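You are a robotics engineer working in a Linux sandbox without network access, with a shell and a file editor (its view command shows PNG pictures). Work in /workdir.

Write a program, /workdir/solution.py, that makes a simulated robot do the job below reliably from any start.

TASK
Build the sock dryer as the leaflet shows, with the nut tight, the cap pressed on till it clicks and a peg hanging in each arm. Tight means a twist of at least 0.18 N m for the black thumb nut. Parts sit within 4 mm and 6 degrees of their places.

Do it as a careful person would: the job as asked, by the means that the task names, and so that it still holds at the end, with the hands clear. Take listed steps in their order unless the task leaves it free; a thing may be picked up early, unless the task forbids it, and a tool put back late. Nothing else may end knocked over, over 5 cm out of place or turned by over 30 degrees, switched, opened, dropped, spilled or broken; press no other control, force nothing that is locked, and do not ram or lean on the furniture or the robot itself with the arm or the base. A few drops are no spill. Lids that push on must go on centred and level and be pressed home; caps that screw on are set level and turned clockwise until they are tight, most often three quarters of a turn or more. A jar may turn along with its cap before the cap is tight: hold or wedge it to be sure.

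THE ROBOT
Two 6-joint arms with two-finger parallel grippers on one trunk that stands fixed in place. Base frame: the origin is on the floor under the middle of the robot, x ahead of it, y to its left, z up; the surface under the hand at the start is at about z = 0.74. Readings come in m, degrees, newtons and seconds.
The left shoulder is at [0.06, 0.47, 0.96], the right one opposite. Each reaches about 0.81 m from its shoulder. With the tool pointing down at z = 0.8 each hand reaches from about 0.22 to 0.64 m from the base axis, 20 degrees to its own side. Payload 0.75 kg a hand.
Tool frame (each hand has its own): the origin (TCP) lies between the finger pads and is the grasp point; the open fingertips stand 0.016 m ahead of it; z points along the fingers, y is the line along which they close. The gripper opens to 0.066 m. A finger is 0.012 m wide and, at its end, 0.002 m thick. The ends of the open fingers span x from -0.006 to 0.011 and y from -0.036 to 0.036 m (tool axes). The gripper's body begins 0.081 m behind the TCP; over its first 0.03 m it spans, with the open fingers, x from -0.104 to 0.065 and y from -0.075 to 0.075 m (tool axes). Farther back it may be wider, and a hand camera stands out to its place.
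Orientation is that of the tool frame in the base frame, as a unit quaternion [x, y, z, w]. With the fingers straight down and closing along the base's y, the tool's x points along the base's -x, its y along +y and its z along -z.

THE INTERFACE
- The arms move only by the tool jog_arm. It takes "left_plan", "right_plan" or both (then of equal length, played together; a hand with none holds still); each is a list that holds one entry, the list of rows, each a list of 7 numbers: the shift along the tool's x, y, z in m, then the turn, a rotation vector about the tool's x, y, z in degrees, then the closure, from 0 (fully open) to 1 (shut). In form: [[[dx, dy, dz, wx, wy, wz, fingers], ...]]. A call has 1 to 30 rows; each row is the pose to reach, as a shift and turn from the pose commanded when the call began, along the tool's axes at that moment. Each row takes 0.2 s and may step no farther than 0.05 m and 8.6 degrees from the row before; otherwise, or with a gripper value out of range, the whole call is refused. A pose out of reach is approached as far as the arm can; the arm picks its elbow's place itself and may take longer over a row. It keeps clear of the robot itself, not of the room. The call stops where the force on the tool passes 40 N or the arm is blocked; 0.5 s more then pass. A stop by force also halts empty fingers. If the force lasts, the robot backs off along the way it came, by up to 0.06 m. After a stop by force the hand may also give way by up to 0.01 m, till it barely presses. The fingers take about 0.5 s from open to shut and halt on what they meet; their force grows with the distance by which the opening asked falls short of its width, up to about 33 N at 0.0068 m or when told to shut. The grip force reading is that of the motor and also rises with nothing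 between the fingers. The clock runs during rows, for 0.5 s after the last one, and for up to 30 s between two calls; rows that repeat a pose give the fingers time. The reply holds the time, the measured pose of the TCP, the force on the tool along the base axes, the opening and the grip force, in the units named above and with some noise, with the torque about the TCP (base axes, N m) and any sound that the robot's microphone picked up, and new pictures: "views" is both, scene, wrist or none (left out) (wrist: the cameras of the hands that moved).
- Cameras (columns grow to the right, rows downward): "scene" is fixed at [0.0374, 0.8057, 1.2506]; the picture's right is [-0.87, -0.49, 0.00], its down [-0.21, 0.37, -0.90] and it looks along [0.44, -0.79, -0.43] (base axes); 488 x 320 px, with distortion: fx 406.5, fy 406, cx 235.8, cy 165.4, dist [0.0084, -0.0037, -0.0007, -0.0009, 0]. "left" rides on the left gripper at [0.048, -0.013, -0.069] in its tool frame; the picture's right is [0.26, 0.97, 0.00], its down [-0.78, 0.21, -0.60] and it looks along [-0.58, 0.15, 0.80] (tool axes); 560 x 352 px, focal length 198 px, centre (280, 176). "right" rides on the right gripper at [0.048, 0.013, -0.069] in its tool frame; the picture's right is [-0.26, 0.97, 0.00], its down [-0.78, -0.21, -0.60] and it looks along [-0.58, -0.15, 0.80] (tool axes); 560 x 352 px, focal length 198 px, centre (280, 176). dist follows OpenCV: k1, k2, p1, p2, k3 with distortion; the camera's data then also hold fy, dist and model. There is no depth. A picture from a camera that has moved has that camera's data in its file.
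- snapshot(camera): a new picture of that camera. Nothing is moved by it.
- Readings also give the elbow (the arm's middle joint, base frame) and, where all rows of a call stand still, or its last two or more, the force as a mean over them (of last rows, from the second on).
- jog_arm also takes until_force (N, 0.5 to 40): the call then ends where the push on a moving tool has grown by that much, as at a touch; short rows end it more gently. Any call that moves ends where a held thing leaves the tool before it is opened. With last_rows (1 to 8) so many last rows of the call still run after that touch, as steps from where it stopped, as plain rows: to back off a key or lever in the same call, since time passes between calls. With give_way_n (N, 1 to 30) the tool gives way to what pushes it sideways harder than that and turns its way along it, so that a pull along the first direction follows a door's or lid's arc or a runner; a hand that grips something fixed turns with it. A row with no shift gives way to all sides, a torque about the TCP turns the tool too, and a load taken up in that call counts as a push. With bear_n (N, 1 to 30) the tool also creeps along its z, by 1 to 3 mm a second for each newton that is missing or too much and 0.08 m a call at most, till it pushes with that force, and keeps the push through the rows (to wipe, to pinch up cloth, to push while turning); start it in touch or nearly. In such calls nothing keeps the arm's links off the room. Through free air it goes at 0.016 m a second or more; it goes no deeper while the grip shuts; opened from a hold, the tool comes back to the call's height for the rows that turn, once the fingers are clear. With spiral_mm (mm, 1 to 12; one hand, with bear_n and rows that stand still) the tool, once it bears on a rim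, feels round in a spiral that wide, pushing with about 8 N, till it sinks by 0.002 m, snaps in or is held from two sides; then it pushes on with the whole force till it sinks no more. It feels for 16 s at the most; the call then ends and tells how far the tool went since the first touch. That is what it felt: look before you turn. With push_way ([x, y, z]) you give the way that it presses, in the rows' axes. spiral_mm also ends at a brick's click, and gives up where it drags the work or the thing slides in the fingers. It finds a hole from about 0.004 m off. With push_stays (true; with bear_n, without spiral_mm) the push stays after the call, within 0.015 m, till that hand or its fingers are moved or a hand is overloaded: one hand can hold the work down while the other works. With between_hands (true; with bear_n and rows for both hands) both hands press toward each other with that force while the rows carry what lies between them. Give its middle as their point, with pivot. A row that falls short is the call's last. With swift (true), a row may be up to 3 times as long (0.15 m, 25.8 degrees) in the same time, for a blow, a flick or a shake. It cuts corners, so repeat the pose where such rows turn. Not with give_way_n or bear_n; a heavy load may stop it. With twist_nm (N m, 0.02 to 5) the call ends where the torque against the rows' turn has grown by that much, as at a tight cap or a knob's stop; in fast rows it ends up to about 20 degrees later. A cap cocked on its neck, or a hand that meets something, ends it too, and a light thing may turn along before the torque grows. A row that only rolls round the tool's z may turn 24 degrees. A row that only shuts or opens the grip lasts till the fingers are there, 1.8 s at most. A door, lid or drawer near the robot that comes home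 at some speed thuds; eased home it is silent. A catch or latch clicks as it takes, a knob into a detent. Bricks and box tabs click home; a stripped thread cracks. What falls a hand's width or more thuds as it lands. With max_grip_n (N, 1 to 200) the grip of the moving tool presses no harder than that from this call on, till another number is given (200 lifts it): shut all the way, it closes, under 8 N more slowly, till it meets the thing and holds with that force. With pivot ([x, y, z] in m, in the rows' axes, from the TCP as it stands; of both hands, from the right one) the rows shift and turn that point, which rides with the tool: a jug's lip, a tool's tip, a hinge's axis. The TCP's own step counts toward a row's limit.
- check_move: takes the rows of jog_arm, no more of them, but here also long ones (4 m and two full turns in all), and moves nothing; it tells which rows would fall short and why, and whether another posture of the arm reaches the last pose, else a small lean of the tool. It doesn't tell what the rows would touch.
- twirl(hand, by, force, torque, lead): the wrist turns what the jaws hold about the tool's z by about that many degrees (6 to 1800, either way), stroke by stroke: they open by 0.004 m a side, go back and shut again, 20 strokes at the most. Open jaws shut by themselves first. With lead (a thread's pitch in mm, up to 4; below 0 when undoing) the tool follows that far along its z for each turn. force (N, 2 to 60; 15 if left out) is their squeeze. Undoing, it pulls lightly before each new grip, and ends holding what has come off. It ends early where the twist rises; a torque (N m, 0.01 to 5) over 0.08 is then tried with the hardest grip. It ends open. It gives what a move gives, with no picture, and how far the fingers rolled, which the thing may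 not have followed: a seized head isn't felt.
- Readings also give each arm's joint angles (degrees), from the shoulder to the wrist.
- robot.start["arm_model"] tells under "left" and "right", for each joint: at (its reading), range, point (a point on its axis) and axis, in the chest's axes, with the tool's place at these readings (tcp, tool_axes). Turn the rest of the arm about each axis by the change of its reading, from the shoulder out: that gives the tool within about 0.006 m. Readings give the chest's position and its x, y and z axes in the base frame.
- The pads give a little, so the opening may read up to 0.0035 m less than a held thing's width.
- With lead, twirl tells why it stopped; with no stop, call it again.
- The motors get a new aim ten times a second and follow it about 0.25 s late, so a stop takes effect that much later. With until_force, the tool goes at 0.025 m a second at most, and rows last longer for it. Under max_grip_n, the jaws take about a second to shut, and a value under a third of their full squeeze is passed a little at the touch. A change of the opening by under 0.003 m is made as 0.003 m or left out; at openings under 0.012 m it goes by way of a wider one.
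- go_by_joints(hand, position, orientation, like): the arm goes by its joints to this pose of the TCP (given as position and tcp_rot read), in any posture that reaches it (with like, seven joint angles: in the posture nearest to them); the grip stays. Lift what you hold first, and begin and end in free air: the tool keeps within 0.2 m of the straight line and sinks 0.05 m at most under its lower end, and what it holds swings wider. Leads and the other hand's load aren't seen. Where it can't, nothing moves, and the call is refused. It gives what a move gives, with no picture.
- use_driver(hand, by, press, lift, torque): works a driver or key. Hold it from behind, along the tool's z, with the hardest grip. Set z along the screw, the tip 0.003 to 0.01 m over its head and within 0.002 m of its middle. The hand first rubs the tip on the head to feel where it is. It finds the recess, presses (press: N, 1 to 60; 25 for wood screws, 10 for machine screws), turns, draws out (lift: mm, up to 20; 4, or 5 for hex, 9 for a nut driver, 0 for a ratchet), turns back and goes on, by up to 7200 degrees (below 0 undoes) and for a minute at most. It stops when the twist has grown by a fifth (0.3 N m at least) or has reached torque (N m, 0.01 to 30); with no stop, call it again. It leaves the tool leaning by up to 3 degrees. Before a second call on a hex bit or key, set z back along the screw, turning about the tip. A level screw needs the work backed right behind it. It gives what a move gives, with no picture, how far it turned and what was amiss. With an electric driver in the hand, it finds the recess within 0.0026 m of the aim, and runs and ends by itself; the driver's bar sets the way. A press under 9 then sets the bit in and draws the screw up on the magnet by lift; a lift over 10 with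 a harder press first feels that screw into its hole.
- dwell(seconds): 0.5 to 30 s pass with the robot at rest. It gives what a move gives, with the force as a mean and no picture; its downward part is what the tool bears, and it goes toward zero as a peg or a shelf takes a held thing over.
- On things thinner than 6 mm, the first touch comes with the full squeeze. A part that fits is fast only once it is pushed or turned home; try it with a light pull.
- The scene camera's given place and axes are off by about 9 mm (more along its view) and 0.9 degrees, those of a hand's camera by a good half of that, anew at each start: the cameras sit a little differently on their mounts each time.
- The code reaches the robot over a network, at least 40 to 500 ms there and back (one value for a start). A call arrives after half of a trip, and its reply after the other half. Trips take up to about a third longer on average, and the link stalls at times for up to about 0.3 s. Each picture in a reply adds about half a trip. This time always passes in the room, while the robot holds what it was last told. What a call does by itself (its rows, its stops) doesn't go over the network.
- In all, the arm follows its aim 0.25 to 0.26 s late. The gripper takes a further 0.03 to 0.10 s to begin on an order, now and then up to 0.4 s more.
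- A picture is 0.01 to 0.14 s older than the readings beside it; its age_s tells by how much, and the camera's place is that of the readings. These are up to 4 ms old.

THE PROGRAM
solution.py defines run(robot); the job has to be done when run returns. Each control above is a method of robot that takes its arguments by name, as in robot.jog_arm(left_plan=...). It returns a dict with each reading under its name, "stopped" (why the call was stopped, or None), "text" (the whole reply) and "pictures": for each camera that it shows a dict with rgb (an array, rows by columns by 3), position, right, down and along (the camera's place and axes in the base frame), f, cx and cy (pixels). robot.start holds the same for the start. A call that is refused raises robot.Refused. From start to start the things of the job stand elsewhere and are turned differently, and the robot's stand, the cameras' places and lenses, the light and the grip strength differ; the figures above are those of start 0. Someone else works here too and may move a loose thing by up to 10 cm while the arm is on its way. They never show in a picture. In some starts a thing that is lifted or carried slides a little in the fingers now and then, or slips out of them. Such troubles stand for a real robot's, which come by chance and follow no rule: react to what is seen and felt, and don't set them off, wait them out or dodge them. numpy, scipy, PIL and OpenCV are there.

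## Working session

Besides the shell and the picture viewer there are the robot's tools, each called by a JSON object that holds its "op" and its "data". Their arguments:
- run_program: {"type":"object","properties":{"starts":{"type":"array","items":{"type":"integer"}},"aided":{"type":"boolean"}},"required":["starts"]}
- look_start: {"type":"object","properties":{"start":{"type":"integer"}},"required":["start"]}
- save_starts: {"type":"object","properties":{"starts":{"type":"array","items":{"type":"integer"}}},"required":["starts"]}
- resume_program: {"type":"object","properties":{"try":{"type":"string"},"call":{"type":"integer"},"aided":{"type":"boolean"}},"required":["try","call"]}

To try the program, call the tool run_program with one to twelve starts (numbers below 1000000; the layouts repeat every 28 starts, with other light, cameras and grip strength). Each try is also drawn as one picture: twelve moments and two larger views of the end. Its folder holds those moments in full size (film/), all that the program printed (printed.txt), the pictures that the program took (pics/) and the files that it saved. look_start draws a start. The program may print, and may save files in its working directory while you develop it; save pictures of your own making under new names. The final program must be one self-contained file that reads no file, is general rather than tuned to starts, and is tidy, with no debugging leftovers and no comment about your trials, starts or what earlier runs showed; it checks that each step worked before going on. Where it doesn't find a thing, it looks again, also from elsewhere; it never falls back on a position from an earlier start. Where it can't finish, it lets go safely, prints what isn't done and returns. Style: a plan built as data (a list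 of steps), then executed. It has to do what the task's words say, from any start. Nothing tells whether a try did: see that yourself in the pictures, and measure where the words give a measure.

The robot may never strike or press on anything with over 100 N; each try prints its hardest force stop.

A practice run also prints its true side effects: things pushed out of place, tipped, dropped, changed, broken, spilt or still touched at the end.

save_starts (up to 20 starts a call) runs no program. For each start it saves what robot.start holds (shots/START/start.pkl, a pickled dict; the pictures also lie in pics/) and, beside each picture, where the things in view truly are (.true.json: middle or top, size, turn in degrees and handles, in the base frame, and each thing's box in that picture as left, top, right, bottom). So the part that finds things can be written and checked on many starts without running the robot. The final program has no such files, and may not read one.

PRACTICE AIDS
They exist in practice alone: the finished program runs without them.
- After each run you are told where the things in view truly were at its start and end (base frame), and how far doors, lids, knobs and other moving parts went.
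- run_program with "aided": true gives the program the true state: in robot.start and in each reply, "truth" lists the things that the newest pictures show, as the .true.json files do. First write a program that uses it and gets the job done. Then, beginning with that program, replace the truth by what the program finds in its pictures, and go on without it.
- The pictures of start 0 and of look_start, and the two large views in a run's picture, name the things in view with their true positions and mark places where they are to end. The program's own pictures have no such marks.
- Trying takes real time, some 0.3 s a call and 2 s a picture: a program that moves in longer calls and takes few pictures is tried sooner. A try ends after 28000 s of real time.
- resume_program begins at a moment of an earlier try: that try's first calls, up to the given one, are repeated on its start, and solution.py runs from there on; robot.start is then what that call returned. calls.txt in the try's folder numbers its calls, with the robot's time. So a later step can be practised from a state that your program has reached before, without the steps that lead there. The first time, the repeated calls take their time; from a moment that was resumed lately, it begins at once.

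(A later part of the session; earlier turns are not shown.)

```bash
cd /workdir; export OMP_NUM_THREADS=1 OPENBLAS_NUM_THREADS=1; awk '/^CK 11/,/^CK 12/' runs/034_start41/trace.txt | grep -v "sight [0-9]*  stand.*[0-9]s$" | cut -c1-190; awk '/^CK 20/,/^CK 21/' runs/034_start41/trace.txt | cut -c1-150 | grep -v "^   again" | head -40; grep slid runs/034_start41/trace.txt; grep -c ERROR runs/034*/trace.txt
```

```text
CK 11 call 838 t 1658 08:19:40
>> 839 nut: no nut can be taken
   gather 884 14 nut:0.84@[ 0.66  -0.156  0.757] up 1.0 missing []
   slid 909 0.065 [-34.9 -14.9   0.1   0.    0.   -4.1]
>> 909 nut: no nut can be taken
   gather 952 14 nut:0.59@[ 0.614 -0.166  0.75 ] up 1.0 missing []
   pick 6.2s right {'daring': True} skew 4 w 0.0312 0.041 part [ 0.614 -0.166  0.75 ] pad [0.003 0.001 0.007] z [ 0.19  0.   -0.98] q [  30.   69.   31.   -5.   72. -156.]
   sight 956 nut 0.71 [ -2.9 -14.1   4.3  -8.    4.8 -33.6] stand 0.53 [ 0.8 -4.8  2.9] board 0.24 [503.    5.7] r 1.3 0.5s
   pick 6.0s right {'daring': True} skew 12 w 0.0312 0.039 part [ 0.61  -0.18   0.757] pad [0.003 0.002 0.009] z [ 0.09  0.21 -0.97] q [  25.   62.   42.   11.   66. -165.]
   sight 959 nut 0.71 [ 1.3  2.2  0.5 -0.1 -0.  -0. ] stand 0.53 [-0.1 -2.6  3. ] board 0.56 [502.7   5.5] r 1.2 0.5s
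   take 964 right True 0.0312 0.0319 [ 0.1 -0.8 -0.7  0.2  0.5 -0.2]
   from_hand 0.7s right (np.int64(1), (array([0.   , 0.   , 0.003]), np.float64(0.0312)))
   sight 976 nut 0.70 [ 2.5 -2.  -2.9 -5.8 -6.1  0.3] stand 0.76 [-0.6 -1.6  2.9] board 0.92 [502.6   6. ] r 0.5 l 1.1 l 0.4 1.7s
   take 982 left True 0.0312 0.0302 [ 1.1 -0.1  0.7 -0.2  0.   0.1]
   sight 988 nut 0.83 [ 0.3  1.   3.  -4.  -1.7 -0.5] stand 0.71 [ 0.5 -2.4  2.8] board 0.82 [503.1   6.1] l 0.6 r 2.7 1.2s
   from_hand 0.0s left (0, (array([ -63.,   44.,   72.,  -91.,  -58., -112.]), np.float64(0.957)))
   sight 999 nut 0.84 [ 2.3  2.2  0.4  1.3 -0.3  0.4] stand 0.63 [ 0.8 -1.7  2.9] board 0.88 [502.2   5.4] l 1.7 r 1.4 r 1.0 0.5s
   sight 1005 nut 0.84 [-2.4 -0.8 -0.2 -0.4 -0.   0.2] stand 0.84 [-0.1 -2.2  3.3] board 0.80 [502.2   5.4] l 0.8 r 1.0 0.5s
   sight 1012 nut 0.87 [-0.  -0.2 -0.5  0.  -0.3 -0.4] stand 0.82 [-0.5 -2.5  3.9] board 0.82 [502.2   5.5] l 0.4 r 0.6 0.4s
   lower 1024 True [ 0.2 -0.1 26. ] [-0.1  0.4 -0.5]
   sight 1027 nut 0.69 [-0.3  0.4  0.1  0.2 -0.9 -1.4] stand 0.68 [-1.  -2.1  4.4] board 0.87 [502.3   5.4] l 0.4 r 0.8 1.0s
   sight 1033 nut 0.73 [-0.4 -0.1 -0.5 -0.1 -0.9  1.4] stand 0.61 [ 0.5 -2.5  4. ] board 0.87 [502.    5.6] l 1.3 r 0.4 1.2s
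   accept True [-0.5  0.1 -0.5] 0.8 0.73
CK 12 call 1033 t 2093 08:25:04
CK 20 call 2061 t 4255 09:07:15
   sight 2067  stand 0.00 [ 1.2 -3.8 -4.3] board 0.81 [503.3   3.6] r 1.0 0.1s
   sight 2086  stand 0.00 [ 1.2 -3.8 -4.3] board 0.89 [503.6   3.4] r 0.9 r 0.8 l 0.5 l 0.6 0.2s
   sight 2090  stand 0.00 [ 1.2 -3.8 -4.3] board 0.85 [503.6   3.2] r 0.5 0.1s
   sight 2109  stand 0.00 [ 1.2 -3.8 -4.3] board 0.91 [504.    3.4] r 0.3 r 0.9 l 0.2 l 1.1 0.1s
   sight 2113  stand 0.00 [ 1.2 -3.8 -4.3] board 0.84 [503.8   3.3] r 0.4 0.1s
   sight 2132  stand 0.00 [ 1.2 -3.8 -4.3] board 0.90 [503.5   3.3] r 0.7 r 1.2 l 0.1 l 1.0 0.1s
   sight 2136  stand 0.00 [ 1.2 -3.8 -4.3] board 0.83 [503.5   3.2] r 0.3 0.1s
   sight 2155  stand 0.83 [ 1.4 -4.9 -4.4] board 0.87 [503.4   3.1] r 0.3 r 0.5 l 1.3 l 0.8 0.2s
   slid 2155 0 [-33.6 -17.5   0.1   0.    0.   -4.2]
>> 2155 leave the board in its place: the board does not slide
   sight 2159  stand 0.76 [ 1.5 -4.  -3.8] board 0.79 [503.3   3.1] r 0.5 0.1s
   sight 2178  stand 0.00 [ 1.5 -4.  -3.8] board 0.84 [503.6   3.2] r 0.4 r 0.7 l 0.3 l 0.8 0.1s
   sight 2182  stand 0.77 [ 1.4 -4.1 -4.5] board 0.79 [503.4   3.2] r 0.8 0.1s
   sight 2201  stand 0.00 [ 1.4 -4.1 -4.5] board 0.85 [503.1   2.9] r 0.3 r 0.8 l 0.4 l 0.7 0.2s
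   sight 2205  stand 0.75 [ 1.4 -4.3 -3.8] board 0.79 [502.9   3. ] r 0.9 0.1s
   sight 2224  stand 0.73 [ 1.4 -5.1 -3.9] board 0.87 [502.9   2.9] r 0.4 r 0.7 l 0.4 l 0.6 0.1s
   sight 2228  stand 0.75 [ 1.6 -4.6 -4.4] board 0.81 [502.7   2.9] r 0.6 0.1s
   sight 2247  stand 0.61 [ 1.8 -5.1 -4.4] board 0.89 [502.5   3.1] r 0.9 r 0.8 l 0.2 l 0.8 0.2s
   slid 2247 0 [-34.5 -17.4   0.3  -0.    0.   -4.3]
>> 2247 leave the board in its place: the board does not slide
   sight 2251  stand 0.00 [ 1.8 -5.1 -4.4] board 0.74 [502.6   3. ] r 0.7 0.1s
   sight 2271  stand 0.00 [ 1.8 -5.1 -4.4] board 0.92 [503.2   3.4] r 0.3 r 0.8 l 0.6 l 0.3 0.2s
   sight 2275  stand 0.00 [ 1.8 -5.1 -4.4] board 0.86 [503.2   3.1] r 0.7 0.1s
   sight 2294  stand 0.00 [ 1.8 -5.1 -4.4] board 0.89 [503.4   3. ] r 0.2 r 1.0 l 0.4 l 0.5 0.2s
   sight 2298  stand 0.00 [ 1.8 -5.1 -4.4] board 0.84 [503.3   2.9] r 0.6 0.1s
   sight 2317  stand 0.00 [ 1.8 -5.1 -4.4] board 0.92 [503.4   3.3] r 0.1 r 1.2 l 0.3 l 1.1 0.2s
   sight 2321  stand 0.00 [ 1.8 -5.1 -4.4] board 0.85 [503.4   3.1] r 0.8 0.1s
   sight 2340  stand 0.00 [ 1.8 -5.1 -4.4] board 0.88 [503.6   3.2] r 0.2 r 1.1 l 0.1 l 0.8 0.2s
   slid 2340 0 [-33.5 -17.3   0.4  -0.   -0.   -4.2]
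>> 2340 leave the board in its place: the board does not slide
   sight 2344  stand 0.00 [ 1.8 -5.1 -4.4] board 0.83 [503.5   3.1] r 0.8 0.1s
   sight 2364  stand 0.00 [ 1.8 -5.1 -4.4] board 0.90 [503.4   2.9] r 1.1 r 2.1 l 0.1 l 0.6 0.2s
   sight 2368  stand 0.00 [ 1.8 -5.1 -4.4] board 0.78 [503.6   2.9] r 0.6 0.1s
   sight 2388  stand 0.00 [ 1.8 -5.1 -4.4] board 0.91 [504.6   3.4] r 0.2 r 0.3 l 0.1 l 0.5 0.1s
   sight 2392  stand 0.00 [ 1.8 -5.1 -4.4] board 0.82 [504.3   3.3] r 0.9 0.1s
   sight 2413  stand 0.85 [ 1.4 -4.2 -4.5] board 0.90 [505.2   3.2] r 0.1 r 0.5 l 0.6 l 0.3 0.3s
   sight 2417  stand 0.00 [ 1.4 -4.2 -4.5] board 0.83 [505.    3.1] r 0.6 0.1s
   sight 2437  stand 0.68 [ 0.7 -5.3 -4.3] board 0.93 [505.2   3.6] r 0.3 r 1.2 l 0.5 l 0.6 0.2s
   slid 2437 0 [-31.8 -16.9   0.1  -0.    0.   -4. ]
   slid 909 0.065 [-34.9 -14.9   0.1   0.    0.   -4.1]
   slid 2155 0 [-33.6 -17.5   0.1   0.    0.   -4.2]
>> 2155 leave the board in its place: the board does not slide
   slid 2247 0 [-34.5 -17.4   0.3  -0.    0.   -4.3]
>> 2247 leave the board in its place: the board does not slide
   slid 2340 0 [-33.5 -17.3   0.4  -0.   -0.   -4.2]
>> 2340 leave the board in its place: the board does not slide
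   slid 2437 0 [-31.8 -16.9   0.1  -0.    0.   -4. ]
>> 2437 leave the board in its place: the board does not slide
   slid 2538 0 [-30.8 -17.4   0.3  -0.   -0.   -3.9]
>> 2538 leave the board in its place: the board does not slide
   slid 2567 0 [-0.  -5.2  0.3 -0.  -0.  -0.8]
runs/034_start106/trace.txt:0
runs/034_start109/trace.txt:0
runs/034_start110/trace.txt:0
runs/034_start35/trace.txt:0
runs/034_start41/trace.txt:0
runs/034_start47/trace.txt:0
runs/034_start55/trace.txt:0
runs/034_start71/trace.txt:0
runs/034_start96/trace.txt:0
```

View /workdir/runs/034_start41/film.png

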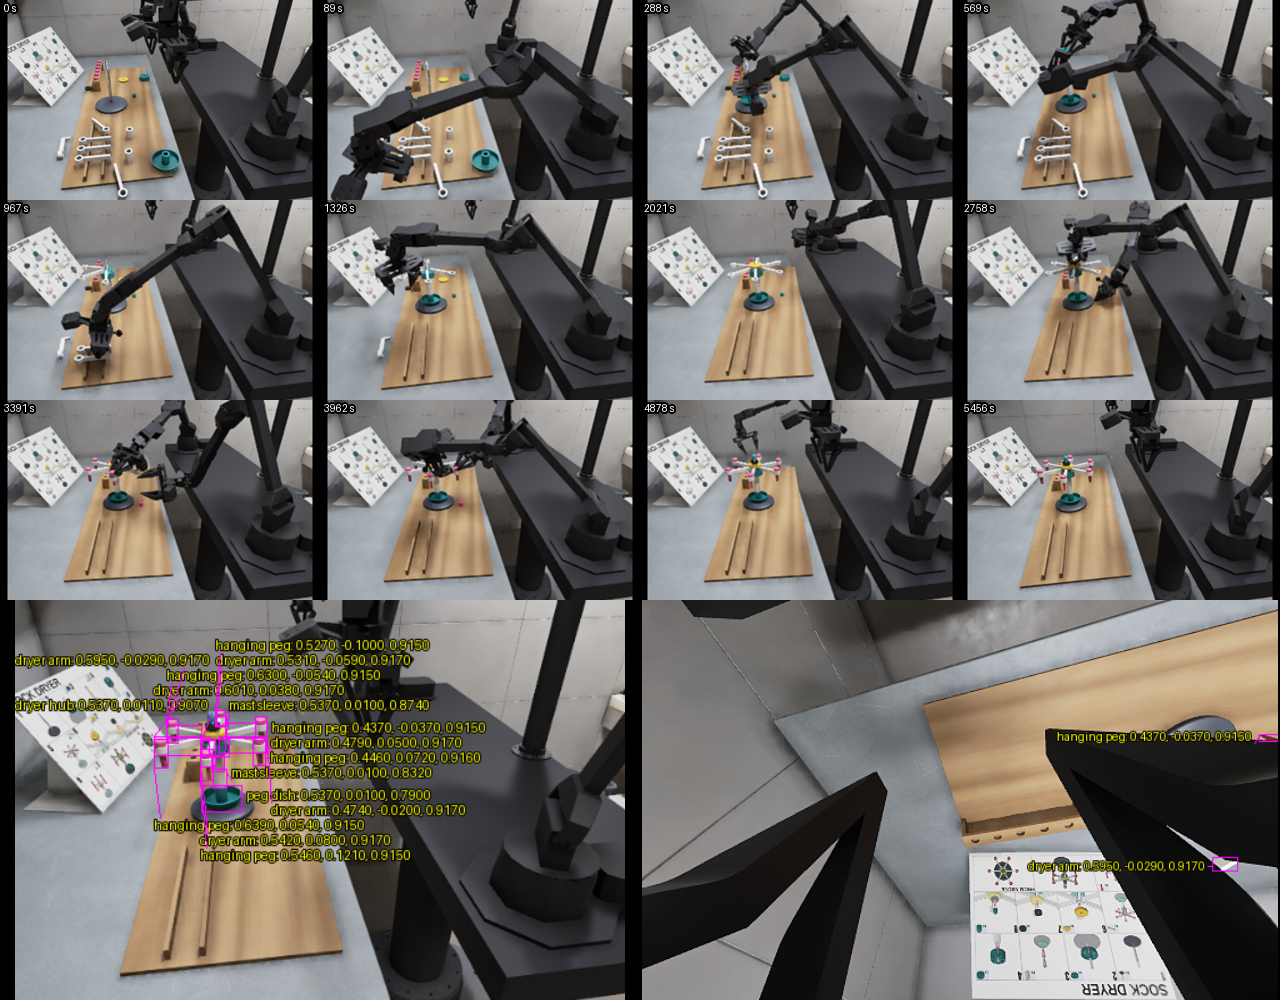

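```bash
cd /workdir; ls; wc -l src/*.py; ls runs | tail -15
```

```text
ba0.pkl
bm.py
ck.py
ck_h014.pkl
ck_n019.pkl
conv.py
cr.py
dev.py
e.py
e1.py
e10.py
e11.py
e2.py
e20.py
e21.py
e22.py
e23.py
e24.py
e3.py
e4.py
e5.py
e6.py
e7.py
e8.py
e9.py
ed1.py
ev
ev.py
ev0a.txt
ev0b.txt
ev2.py
ev3.py
ev3s.py
evr.sh
evs.py
evt.py
ex6.py
ex7.py
ex_lib.py
g0000.pkl
geo0.py
kin0.py
lg.py
lib1.py
mk.py
model0.py
mont.py
o1.txt
o2.txt
off.py
old
pics
pv.py
replay.py
runs
s1.py
s2.py
s3.py
s4.py
s5.py
s6.py
s7.py
s8.py
s9.py
sh.py
shim.py
shots
solution.py
src
st.py
start0
t10.py
t11.py
t12.py
t13.py
t14.py
t15.py
t16.py
t17.py
t18.py
t19.py
t20.py
t21.py
t22.py
t23.py
t24.py
t25.py
t26.py
t27.py
t28.py
t29.py
t30.py
t31.py
t32.py
t33.py
t34.py
t35.py
t36.py
t37.py
t38.py
t39.py
t40.py
t41.py
t42.py
t43.py
t44.py
t45.py
t46.py
t47.py
t48.py
t49.py
t50.py
t51.py
t52.py
t53.py
t54.py
t55.py
t56.py
t57.py
t58.py
t59.py
t60.py
t61.py
t62.py
t63.py
t64.py
t65.py
t66.py
t67.py
t68.py
t69.py
t70.py
t71.py
t72.py
t73.py
t74.py
t75.py
t76.py
t77.py
t78.py
t79.py
t8.py
t80.py
t81.py
t82.py
t83.py
t84.py
t85.py
t86.py
t87.py
t88.py
t9.py
tab.py
v
vf.py
vw.py
   135 src/a_math.py
   155 src/b_shapes.py
    84 src/c_models.py
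   239 src/d_arm.py
   244 src/e_vision.py
   186 src/f_search.py
   401 src/g_plan.py
   255 src/h_work.py
   382 src/i_build.py
    64 src/j_plan.py
  2145 total
033_start68
033_start72
033_start73
033_start78
033_start81
033_start82
034_start106
034_start109
034_start110
034_start35
034_start41
034_start47
034_start55
034_start71
034_start96
```

```bash
cd /workdir; cat src/g_plan.py
```

```text
# ---------------------------------------------------------------- planning

EITHER_WAY = np.r_[ROUND, ROUND @ turn(0, np.pi)]
SYMMETRY = dict(dish=ROUND, sleeve=EITHER_WAY, hub=ROUND[::6], arm=ROUND[:1], disc=EITHER_WAY, nut=ROUND, cap=ROUND, peg=ROUND[::18])
HANDOVER_COST, STOPOVER_COST = 3, 20
PICK_LIFT, RELEASE_ROOM, RING_WIDTH, TENON_WIDTH = 0.06, 0.009, 0.0264, 0.008
ALOFT = at(z=2)
JOINT_SPREAD = np.array([0.6, 0.5, 0.7, 1, 1, 1])
Pick = namedtuple('Pick', 'part arm q aim grasp width opening')


def tool_at(place, heading, tilt, roll):
    """The tool with its pads at a place, tilted from straight down towards a heading (degrees)."""
    return place @ turn(2, heading * DEG) @ turn(1, -tilt * DEG) @ DOWN @ turn(2, roll * DEG) @ at(*-PAD)


def opening(width, room=0.016):
    return np.minimum(width + room, OPEN)


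def backed(tool, distance=0.05):
    """The tool drawn back from a grasp, along its fingers and a little upwards."""
    return tool @ at(*distance * unit(np.array([0.3 * tool[2, 0], 0, -1])))


@cache
def grasps(kind):
    """The ways to hold a part: the tool's pose in the part's frame, the width held, and a cost."""
    def family(width, cost, xs, zs, headings, tilts, frame=EYE):
        x, z, heading, tilt, roll = grid(xs, zs, headings, tilts, [0, 180])
        return tool_at(at(x, 0, z) @ frame, heading, tilt, roll), np.full(len(x), width), cost(x, z, abs(tilt)) + 0 * x

    upper, every = np.arange(0, 91, 10), np.arange(0, 181, 10)
    if kind == 'arm':
        sets = [family(0.0092, lambda x, z, tilt: 12 * (x + 0.04) + tilt / 150, [-0.04, -0.02, 0, 0.015], [0.01], [0], np.arange(-165, 181, 15)),
                family(RING_WIDTH, lambda x, z, tilt: 2, [RING], [0.012], [135, 155, 180, 205, 225], np.arange(15, 76, 15)),
                *[family(0.0129, lambda x, z, tilt: 10 * (x + 0.04) + 100 * rise + tilt / 150, xs, [0.0096], [0], np.arange(-60, 61, 15),
                         turn(0, side * DEG) @ at(z=rise)) for side in (90, -90) for xs, rise in (([-0.025, -0.005, 0.015], 0), ([RING], 0.009))],
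                *[family(TENON_WIDTH, lambda x, z, tilt: 3 + tilt / 150, [TENON], [-0.009], [90], np.arange(-45, 46, 15),
                         turn(0, side * DEG) @ at(z=0.001)) for side in (90, -90)]]
    elif kind == 'peg':
        sets = [family(0.022, lambda x, z, tilt: tilt / 200, [0], [0.027], np.arange(0, 180, 30), np.arange(0, 106, 15)),
                family(0.0132, lambda x, z, tilt: 0.5, [0], [0.0095], [0, 90], np.arange(75, 136, 15)),
                family(0.0072, lambda x, z, tilt: 0.5, [0], [0.001], [0], np.arange(60, 136, 15))]
    else:
        width, middle, heights, headings, tilts = dict(
            dish=(0.0254, 0.008, [0.008, 0.014], [0], every), sleeve=(0.026, 0, [-0.01, 0, 0.008, 0.014], [0], upper),
            hub=(0.058, 0, [0, 0.006], [0, 15, 30, 45], every), disc=(0.0542, 0, [0.0015, 0.003, 0.0045], [0], upper),
            nut=(0.0312, 0.003, [0.003, 0.005], [0], every), cap=(0.017, -0.002, [-0.002, 0.001], [0], every))[kind]
        sets = [family(width, lambda x, z, tilt: abs(z - middle) / np.ptp(SHAPES[kind].corners[:, 2]) * 2 + tilt / 200, [0], heights, headings, tilts)]
    tools, widths, costs = map(np.concatenate, zip(*sets))
    part = Space(EYE, [Thing(kind, ALOFT).points()])
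    clear = [part.hand_gap(ALOFT @ tool, width + 0.006) > 0.001 and part.hand_gap(ALOFT @ tool @ at(z=-0.015), opening(width)) > 0.002
             for tool, width in zip(tools, widths)]
    return tools[clear], widths[clear], costs[clear]


def cheapest(bounds, price, patience=10 ** 6):
    """The cheapest choice, given what each costs at least and a function that gives a choice's cost and result."""
    best = np.inf, None
    for index in zip(*np.unravel_index(np.argsort(bounds, axis=None)[:patience], np.shape(bounds))):
        if not bounds[index] < best[0] - 0.1:
            break
        best = min(best, price(*index), key=lambda choice: choice[0])
    return best


def shortest(lengths):
    """The shortest way from the first node of a graph to the second, or None."""
    before, way = dijkstra(lengths, indices=1, return_predecessors=True)[1], [0]
    while way[-1] >= 0 and way[-1] != 1:
        way.append(before[way[-1]])
    return way if way[-1] == 1 else None


def ease(arm, tools):
    """The better posture for each tool pose, and how awkward it is; the arm's whim varies that, so that a failed choice isn't repeated."""
    q = np.nan_to_num(arm.postures(tools))
    margin = (np.minimum(q - LOW, HIGH - q) * [1, 4, 1, 1, 1, 1]).min(-1)
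    cost = (2 * ramp(q[..., 2], 55 * DEG, 22 * DEG) ** 2 + 2 * ramp(abs(q[..., 4]), 28 * DEG, 8 * DEG) + ramp(margin, 25 * DEG, 5 * DEG)
            + 0.1 * abs(q[..., 3]) + 0.03 * abs(q[..., 5]) + np.sin(4 * q + arm.whim[0]) @ arm.whim[1])
    over_table = (tools[..., 2, :3] @ PALM.corners.T).min(-1) + tools[..., 2, 3] > TABLE
    cost = np.where((margin > 5 * DEG) & (q[..., 2] > 22 * DEG) & (abs(q[..., 4]) > 8 * DEG) & over_table, cost, np.inf)
    return np.where((cost[0] <= cost[1])[..., None], q[0], q[1]), cost.min(0)


class Space:
    """Obstacles as points over the table."""

    def __init__(self, layout, points):
        self.layout, self.to_board, self.points = layout, inv(layout), np.concatenate(points).astype(np.float32)
        self.tall = self.points[self.points[:, 2] > 0.8][::3]

    def plus(self, *points):
        return Space(self.layout, [self.points, *points])

    def without(self, thing):
        return Space(self.layout, [self.points[depth_in(thing.solids(), self.points).max(1) < -0.001]])

    def hand_gap(self, tool, width, load=None):
        """How far a hand, and a part that rides on it, stay from the obstacles. The fingertips may graze the table."""
        local = carry(inv(tool).astype(np.float32), self.points)
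        local = local[(abs(local - np.float32([-0.01, 0, -0.07])) < np.float32([0.14, 0.14, 0.2])).all(1)]
        gaps = [PALM.distance(local) - 0.003, FINGER.distance(np.c_[local[:, 0], abs(local[:, 1]) - width / 2, local[:, 2]])]
        tips = FINGER.corners + [0, width / 2, -0.003]
        corners = [tips, tips * [1, -1, 1], PALM.corners * 1.03]
        if load:
            gaps.append(load.shape.distance(carry(inv(load.local), local)))
            corners.append(carry(load.local, load.shape.corners))
        corners = carry(self.to_board @ tool, np.concatenate(corners))
        return min(*gaps, corners[:, 1].min() - SIDE_WALL, (corners[:, 2] - np.where(over_board(*corners.T[:2]) > -0.004, BOARD, TABLE)).min())

    def gap(self, arm, path, width, load=None, enough=0.0):
        """The least gap of hand and forearm along a path; ends early under enough."""
        least = ROOM
        for _, fore, tool in zip(*arm.frames(np.atleast_2d(path))):
            local = carry(inv(fore), self.tall)
            local[:, 0] -= np.clip(local[:, 0], 0, FOREARM)
            to_wall = carry(self.to_board @ fore, np.array([[0, 0, 0], [FOREARM, 0, 0]]))[:, 1].min() - SIDE_WALL
            least = min(least, self.hand_gap(tool, width, load), norm(local).min(initial=to_wall) - 0.05)
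            if least < enough:
                break
        return least

    def stroke(self, arm, q, tools, width):
        """What it costs to take the tool from a posture through some poses (inf: it can't be done)."""
        line = [arm.tool(q)]
        if self.hand_gap(line[0], width) < 0.001:
            return np.inf
        for T in tools:
            line += list(blend(line[-1], T, int(apart(line[-1], T)[0] / 0.015) + 1))
        costs = ease(arm, np.array(line))[1]
        if costs.max() == np.inf or (path := arm.trace(line, q)) is None:
            return np.inf
        gap = self.gap(arm, path, width, enough=0.001)
        return costs.max() - costs[0] + 1.5 * ramp(gap, 0.007, 0.001) ** 2 if gap >= 0.001 else np.inf

    def stopovers(self, arm, q):
        """Postures by which an arm may get away from a tight one: back, away from the mast, towards the shoulder, and up."""
        tool, stops = arm.tool(q), [q]
        ways = [backed(tool, 1)[:3, 3] - tool[:3, 3]] + [unit(way * [1, 1, 0]) for way in (tool[:3, 3] - self.layout[:3, 3], arm.shoulder[:3, 3] - tool[:3, 3])]
        for way, distance in product(ways, (0.07, 0.15)):
            if (path := arm.trace(blend(tool, at(*way * distance) @ tool, 6), q)) is not None:
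                stops.append(path[-1])
        return stops[1:] + [stop - [0, lift * DEG, 0, 0, 0, 0] for stop, lift in [(q, 8), *product(stops, [20])]]

    def route(self, arm, goal):
        """Postures that lead the arm to a goal, with its load over the table and as much room round it as can be had."""
        ends = [self.gap(arm, q, arm.width, arm.held, -1) - 0.002 for q in (arm.q, goal)]
        limits = (max(0.2, self.layout[0, 3] - 0.2), self.layout[0, 3] + 0.08) if arm.held else (0.2, 1)
        front, back = min(limits[0], arm.place[0], arm.tool(goal)[0, 3]) - 0.01, max(limits[1], arm.place[0], arm.tool(goal)[0, 3]) + 0.02

        @cache
        def free(a, b, room):
            path = arm.between([stops[a], stops[b]], 0.015)
            tools = arm.tool(path)
            near = [ends[k] + 0.25 * np.maximum(apart(tools, arm.tool(stops[k]))[0] - 0.03, 0) for k in (0, 1)]
            needs = np.minimum(np.minimum(*near), room)
            return (front < tools[:, 0, 3].min() and tools[:, 0, 3].max() < back
                    and all(self.gap(arm, path[i], arm.width, arm.held) >= needs[i] for i in RANDOM.permutation(len(path))))

        stops, seeds = [arm.q, goal], [arm.q, goal, *arm.trail, *self.stopovers(arm, arm.q), *self.stopovers(arm, goal)]
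        samples = seeds[2:] + [arm.q + (goal - arm.q) * RANDOM.random() + RANDOM.normal(size=6) * spread * JOINT_SPREAD - [0, 0.2, 0, 0, 0, 0]
                               for spread in np.linspace(0.1, 0.7, 70)]
        for room in (0.02, 0.012, 0.007):
            stops += [q for q in np.clip(samples, LOW + [0.1, 0.1, 0.4, 0.1, 0.1, 0.1], HIGH - 0.02)
                      if front < arm.tool(q)[0, 3] < back and self.gap(arm, q, arm.width, arm.held) > min(room, min(ends) + 0.008)]
            lengths = norm((np.array(stops)[:, None] - stops) * [1, 1, 1, 0.4, 0.4, 0.2]) + 0.1
            while (way := shortest(lengths)):
                blocked = next((pair for pair in zip(way, way[1:]) if not free(*sorted(pair), room)), None)
                if not blocked:
                    return [stops[i] for i in way[1:]]
                lengths[blocked] = lengths[blocked[::-1]] = np.inf
            samples = RANDOM.choice(seeds, 50) + RANDOM.normal(size=(50, 6)) * 0.2 * JOINT_SPREAD
        raise Blocked(f'no free way for the {arm.side} arm')


class Reach:
    """For each grasp (rows), the best of some tool poses (columns) for an arm to come to, open at and rise from."""

    def __init__(self, space, arm, tools, extra_costs, openings, lift, can_shut=lambda k, tool, width: True):
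        self.space, self.arm, self.tools, self.lift, self.can_shut = space, arm, tools, lift, can_shut
        self.q, costs = ease(arm, tools)
        self.costs, self.openings = costs + extra_costs, np.broadcast_to(openings, costs.shape)
        self.bounds, self.known = self.costs.min(1), {}

    def best(self, k):
        if k not in self.known:
            self.known[k] = cheapest(self.costs[k], partial(self.price, k))
        return self.known[k]

    def price(self, k, s):
        q, tool = self.q[k, s], self.tools[k, s]
        cost = self.costs[k, s] + self.space.stroke(self.arm, q, [backed(tool)], self.openings[k, s])
        if cost == np.inf or not self.can_shut(k, tool, self.openings[k, s]):
            return np.inf, s
        return cost + self.space.stroke(self.arm, q, [at(z=self.lift) @ tool], self.openings[k, s]), s


def hand_points(tool, width):
    return np.concatenate([thing.points()[::2 if thing.kind == 'palm' else 1] for thing in hand_at(tool, width)])


def passing_cost(first, first_width, second, second_width):
    """How well two hands get along on one part (inf: they would touch)."""
    gap = ROOM
    for a, a_width, b, b_width in ((first, first_width, second, second_width), (second, second_width, first, first_width)):
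        if gap > 0.003:
            space = Space(EYE, [hand_points(ALOFT @ a, a_width)])
            gap = min(gap, *[space.hand_gap(ALOFT @ b @ at(z=-back), width) for back, width in ((0, b_width), (0, opening(b_width)), (0.025, opening(b_width)))])
    return HANDOVER_COST + 1.5 * ramp(gap, 0.012, 0.003) + ramp(first[:3, 2] @ second[:3, 2], 0, 0.8) if gap > 0.003 else np.inf


class Chooser:
    """Chooses the hands and grasps that bring a part to its seat, which it enters from some height (lift) above."""

    def __init__(self, space, arms, kind, seat, lift):
        self.space, self.arms, self.kind, self.lift = space, arms, kind, lift
        self.tools, self.widths, self.costs = grasps(kind)
        self.turns = SYMMETRY[kind][::max(1, len(SYMMETRY[kind]) // 12)]
        # A peg may face any way, and be let go a little above its seat.
        variants = np.concatenate([at(z=z) @ ROUND[::2] for z in (0, 0.006, 0.014, 0.02, 0.025)]) if kind == 'peg' else SYMMETRY[kind]
        self.goals, self.goal_costs = seat @ variants, 40 * variants[:, 2, 3]
        self.ends = {arm: self.reach_goals(arm, self.tools, self.widths) for arm in arms}

    def reach_goals(self, arm, tools, widths):
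        return Reach(self.space, arm, self.goals @ tools[:, None], self.goal_costs, opening(widths[:, None], RELEASE_ROOM), self.lift)

    def reach_part(self, space, arm, part, daring):
        """A long part that lies flat may be taken askew: it turns as the fingers shut. Daring picks vary more and leave less room."""
        lies = self.kind == 'arm' or abs(part.T[2, 2]) < 0.9
        turns, rest = np.arange(len(SYMMETRY[self.kind])), space.without(part)
        index, skew = grid(turns[::3 if lies and len(turns) > 6 else 1], [0, -15, 15, -30, 30] if lies and self.kind != 'hub' else [0])
        sway, lean, room = EYE, 0.0, 0.011 if self.kind == 'peg' else 0.016
        if daring:
            index, skew, room = RANDOM.choice(index, 400), RANDOM.uniform(-55, 55, 400) * skew.any(), RANDOM.uniform(0.007, 0.016, 400)
            sway = about(PAD, pose(RANDOM.uniform([-0.004, 0, -0.004, 0, -0.17, 0], [0.004, 0, 0.001, 0, 0.17, 0], (400, 6))))
            lean = RANDOM.uniform(-15, 15, 400) * (RANDOM.random(400) < 0.7) * (self.kind != 'arm')
        holds = SYMMETRY[self.kind][index] @ self.tools[:, None] @ sway
        tools = about((part.T @ holds @ [*PAD, 1])[..., :3], turn(2, skew * DEG)) @ part.T @ holds @ about(PAD, turn(0, lean * DEG))
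        holds = np.where((self.widths == RING_WIDTH)[:, None, None, None], inv(part.T) @ tools, holds)
        most_skew = np.where(np.isin(self.widths, (RING_WIDTH, TENON_WIDTH))[:, None], 15, 90 * (abs(tools[..., 2, 1]) < 0.5))
        costs = np.where(abs(skew) > most_skew, np.inf, abs(skew) / 12 + abs(lean) / 8)
        return holds, Reach(space, arm, tools, costs, opening(self.widths[:, None], room + 0.0007 * abs(skew)), PICK_LIFT,
                            lambda k, tool, wide: all(rest.hand_gap(tool, width) > 0.001 for width in np.arange(self.widths[k], wide, 0.007)))

    def end(self, arm, k):
        return self.ends[arm].best(k)[0] + self.costs[k]

    def least_end(self, arm):
        return cheapest(self.ends[arm].bounds + self.costs, lambda k: (self.end(arm, k), k))[0]

    def onward(self, arm, grasp, width, passes):
        """Cost and choice of the other hand's grasp, for a part to be passed on once or twice."""
        tools = self.turns[None] @ self.tools[:, None]
        facing = HANDOVER_COST + ramp(tools[..., :3, 2] @ grasp[:3, 2], 0, 0.8)
        facing[norm(tools[..., :3, 3] - 0.02 * tools[..., :3, 2] - grasp[:3, 3] + 0.02 * grasp[:3, 2]) < 0.03] = np.inf
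        if passes == 1:
            rest, bounds = lambda k, s: self.end(arm.other, k), self.ends[arm.other].bounds + self.costs
        else:
            rest = lambda k, s: self.onward(arm.other, tools[k, s], self.widths[k], 1)[0] + self.costs[k] / 2
            bounds = self.costs / 2 + HANDOVER_COST + self.least_end(arm) + 0.5

        def price(k, s):
            if passes == 1 and rest(k, s) == np.inf:
                return np.inf, None
            cost = passing_cost(grasp, width, tools[k, s], self.widths[k])
            return cost + (rest(k, s) if cost < np.inf else 0), (tools[k, s], self.widths[k])
        return cheapest(facing + bounds[:, None], price, 12 if passes == 2 else 10 ** 6)

    def from_table(self, space, parts, daring=False):
        """The best pick among some parts, or None. As a last resort a part is picked only to be set down elsewhere."""
        starts = [(part, arm, *self.reach_part(space, arm, part, daring)) for part in parts for arm in self.arms]
        bounds = [[reach.bounds + rest for rest in (self.ends[arm].bounds + self.costs, self.costs / 2 + HANDOVER_COST + self.least_end(arm.other) + 0.5,
                                                    self.costs / 2 + 2 * HANDOVER_COST + self.least_end(arm) + 1, self.costs + STOPOVER_COST)]
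                  for _, arm, _, reach in starts]

        def price(i, passes, k):
            part, arm, holds, reach = starts[i]
            cost, s = reach.best(k)
            if cost == np.inf:
                return cost, None
            if passes in (1, 2):
                cost += self.onward(arm, self.tools[k], self.widths[k], passes)[0] + self.costs[k] / 2
            else:
                cost += self.costs[k] + STOPOVER_COST if passes else self.end(arm, k)
            return cost, Pick(part, arm, reach.q[k, s], inv(part.T) @ reach.tools[k, s], holds[k, s], self.widths[k], reach.openings[k, s])
        return cheapest(np.array(bounds), price)[1]

    def from_hand(self, arm):
        """What to do with a held part: no passes with posture and goal, or some with the next grasp and width; or None."""
        def price(passes):
            if passes:
                cost, choice = self.onward(arm, inv(arm.held.local), arm.grip, passes)
                return cost, (passes, choice)
            reach = self.reach_goals(arm, inv(arm.held.local)[None], np.array([arm.grip]))
            cost, s = reach.best(0)
            return cost, (0, (reach.q[0, s], self.goals[s]))
        return cheapest(np.arange(3) * (HANDOVER_COST + 1.0), price)[1]


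def meeting(space, giver, grasp, width):
    """Postures at which one hand offers its part and the other takes it with a grasp, low over the table and with the cameras looking down."""
    count, taker = 8000, giver.other
    poses = space.layout @ at(*RANDOM.uniform([-0.19, -0.25, 0.84], [0, 0.3, 1.1], (count, 3)).T)
    poses[:, :3, :3] = Rotation.random(count, random_state=RANDOM).as_matrix()
    tools = poses @ inv(giver.held.local), poses @ grasp
    (first, first_cost), (second, second_cost) = ease(giver, tools[0]), ease(taker, tools[1])
    costs = first_cost + second_cost + 4 * poses[:, 2, 3] + (tools[0] @ giver.mount)[:, 2, 2] / 2 + (tools[1] @ taker.mount)[:, 2, 2]

    def price(i):
        cost = costs[i]
        for arm, q, wide in ((giver, first[i], giver.grip), (taker, second[i], width)):
            if min(space.gap(arm, q, OPEN, arm.held), arm.tool(q)[0, 3] - 0.2) < 0.022:
                return np.inf, None
            cost += space.stroke(arm, q, [arm.tool(q) @ at(z=-0.06)], OPEN)
        forearms = [carry(arm.frames(q)[1], np.linspace([0, 0, 0], [FOREARM, 0, 0], 8)) for arm, q in ((giver, first[i]), (taker, second[i]))]
        return cost if norm(forearms[0][:, None] - forearms[1]).min() > 0.16 else np.inf, (first[i], second[i])
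    return cheapest(costs, price)[1]


def spare_place(space, arm):
    """A posture at which the hand holds its part just over a free bit of the board, upright and in both hands' reach if it can; or None."""
    count = 8000
    x, y, heading, tilt, roll = RANDOM.uniform([-0.15, -0.38, 0, 0, 0], [0.08, 0.38, 360, 55, 360], (count, 5)).T
    tools = tool_at(space.layout @ at(x, y), heading, tilt, roll)
    load = carry(arm.held.local, arm.held.shape.corners)
    tips = FINGER.corners + [0, opening(arm.grip) / 2, 0]
    lowest = [(tools[:, 2, :3] @ points.T).min(1) for points in (load, tips, tips * [1, -1, 1], PALM.corners)]
    tools[:, 2, 3] = BOARD + 0.005 - np.min(lowest, 0)
    q, costs = ease(arm, tools)
    costs += 100 * (lowest[0] - np.min(lowest, 0)) - 3 * (tools @ arm.held.local)[:, 2, 2]
    costs += 15 * np.maximum(norm(tools[:, :2, 3] - arm.other.shoulder[:2, 3]) - 0.55, 0)

    def price(i):
        room = norm(space.points[:, :2] - (tools[i] @ arm.held.local)[:2, 3]).min() - norm(arm.held.shape.corners).max()
        if room < 0.02:
            return np.inf, None
        return costs[i] + ramp(room, 0.06, 0.02) + space.stroke(arm, q[i], [at(z=0.05) @ tools[i]], opening(arm.grip)), q[i]
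    return cheapest(costs, price)[1]


def viewpoint(space, arm, spot, blinds, distance, elevation, across=()):
    """A posture from which the arm's camera sees a spot well, and what the other hand holds, looking across some directions; or None."""
    count, load = 6000, [arm.other.held] * bool(arm.other.held)
    heading, rise = RANDOM.uniform(0, 2 * np.pi, count), elevation * DEG + RANDOM.normal(size=count) * 15 * DEG
    away = distance * RANDOM.uniform(0.95, 1.6, count) ** 2
    aim = turn(2, RANDOM.uniform(0, 2 * np.pi, count)) @ turn(1, RANDOM.uniform(-25, 25, count) * DEG) @ turn(0, RANDOM.uniform(-29, -20, count) * DEG)
    cameras = at(*spot) @ turn(2, heading) @ turn(1, -rise - np.pi / 2) @ at(z=-away) @ aim
    q, cost = ease(arm, cameras @ inv(arm.mount))
    cost = 0.5 * cost + 1.5 * away / distance + abs(rise - elevation * DEG) * 1.5 + 0.1 * abs(q - arm.q).sum(1) + 0.5 * cameras[:, 2, 2]
    sight = unit(spot - cameras[:, :3, 3])
    cost += 2 * sum((sight @ way) ** 2 for way in across)
    for part in load:
        x, y, z = np.moveaxis(carry(inv(cameras) @ part.T, part.shape.corners[::3]), -1, 0)
        behind = carry(space.to_board, spot + sight * np.minimum((spot[2] - TABLE) / np.maximum(-sight[:, 2:], 1e-3), 0.5))
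        cost += 3 * ((abs(x) > 1.3 * z) | (y < -0.85 * z) | (y > 0.1 * z)).mean(1) + 0.7 * ((behind[:, 0] > leaflet_edge(behind[:, 1])) & (behind[:, 1] < 0))

    def price(i):
        if arm.tool(q[i])[0, 3] < 0.2 or space.gap(arm, q[i], OPEN) < 0.02:
            return np.inf, None
        sights = [(spot + ring(0.008, 0.002, 8), blinds + load)] + [(carry(part.T, part.shape.corners), blinds) for part in load]
        return cost[i] + 4 * sum(hidden(points, cameras[i, :3, 3], things, 0).mean() for points, things in sights), q[i]
    return cheapest(cost, price, 1500)[1]


def swings(space, arm, nut):
    """Cost and choice (headings, tilt, roll) of a clockwise swing of the hand round the nut."""
    start, span, tilt, roll = grid(np.arange(0, 360, 10), [110, 90, 70, 50, 30], np.arange(20, 91, 10), [0, 180])
    headings = start[:, None] - span[:, None] * np.linspace(0, 1, 9)
    tools = tool_at(at(*nut), headings, tilt[:, None], roll[:, None])
    q, costs = ease(arm, tools)
    costs = costs.max(1) + 150 / span + tilt / 50

    def price(i):
        path = arm.trace(tools[i], q[i, 0])
        if path is None or space.gap(arm, path, 0.046) < 0.002:
            return np.inf, None
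        return costs[i] + space.stroke(arm, q[i, 0], [backed(tools[i, 0])], 0.046), (path, headings[i], tilt[i], roll[i])
    return cheapest(costs, price)


def bracing(space, arm, stand):
    """Cost and posture for pressing the shut fingers on the rim of the stand's base."""
    side, heading, tilt, roll = grid(np.arange(0, 360, 15), np.arange(0, 360, 15), np.arange(20, 66, 5), [0, 180])
    tools = tool_at(stand @ turn(2, side * DEG) @ at(0.061, 0, BASE_TOP + 0.014), heading - side, tilt, roll)
    tools[:, :3, 3] -= 0.005 * tools[:, :3, 2]
    q, costs = ease(arm, tools)
    costs += tilt / 40
    return cheapest(costs, lambda i: (costs[i] + space.stroke(arm, q[i], [backed(tools[i])], 0.004), q[i]))


def rack_hold(space, arm):
    """A posture for gripping the top of the rack between two pegs, near the middle of the board if it can; or None."""
    y, tilt, roll = grid((RACK[1:, 1, 3] + RACK[:-1, 1, 3]) / 2, np.arange(0, 41, 5), [0, 180])
    tools = tool_at(space.layout @ at(RACK[0, 0, 3], y, 0.802), 90, tilt, roll)
    q, costs = ease(arm, tools)
    costs += tilt / 40 - 10 * y
    return cheapest(costs, lambda i: (costs[i] + space.stroke(arm, q[i], [backed(tools[i])], 0.06), q[i]))[1]
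```

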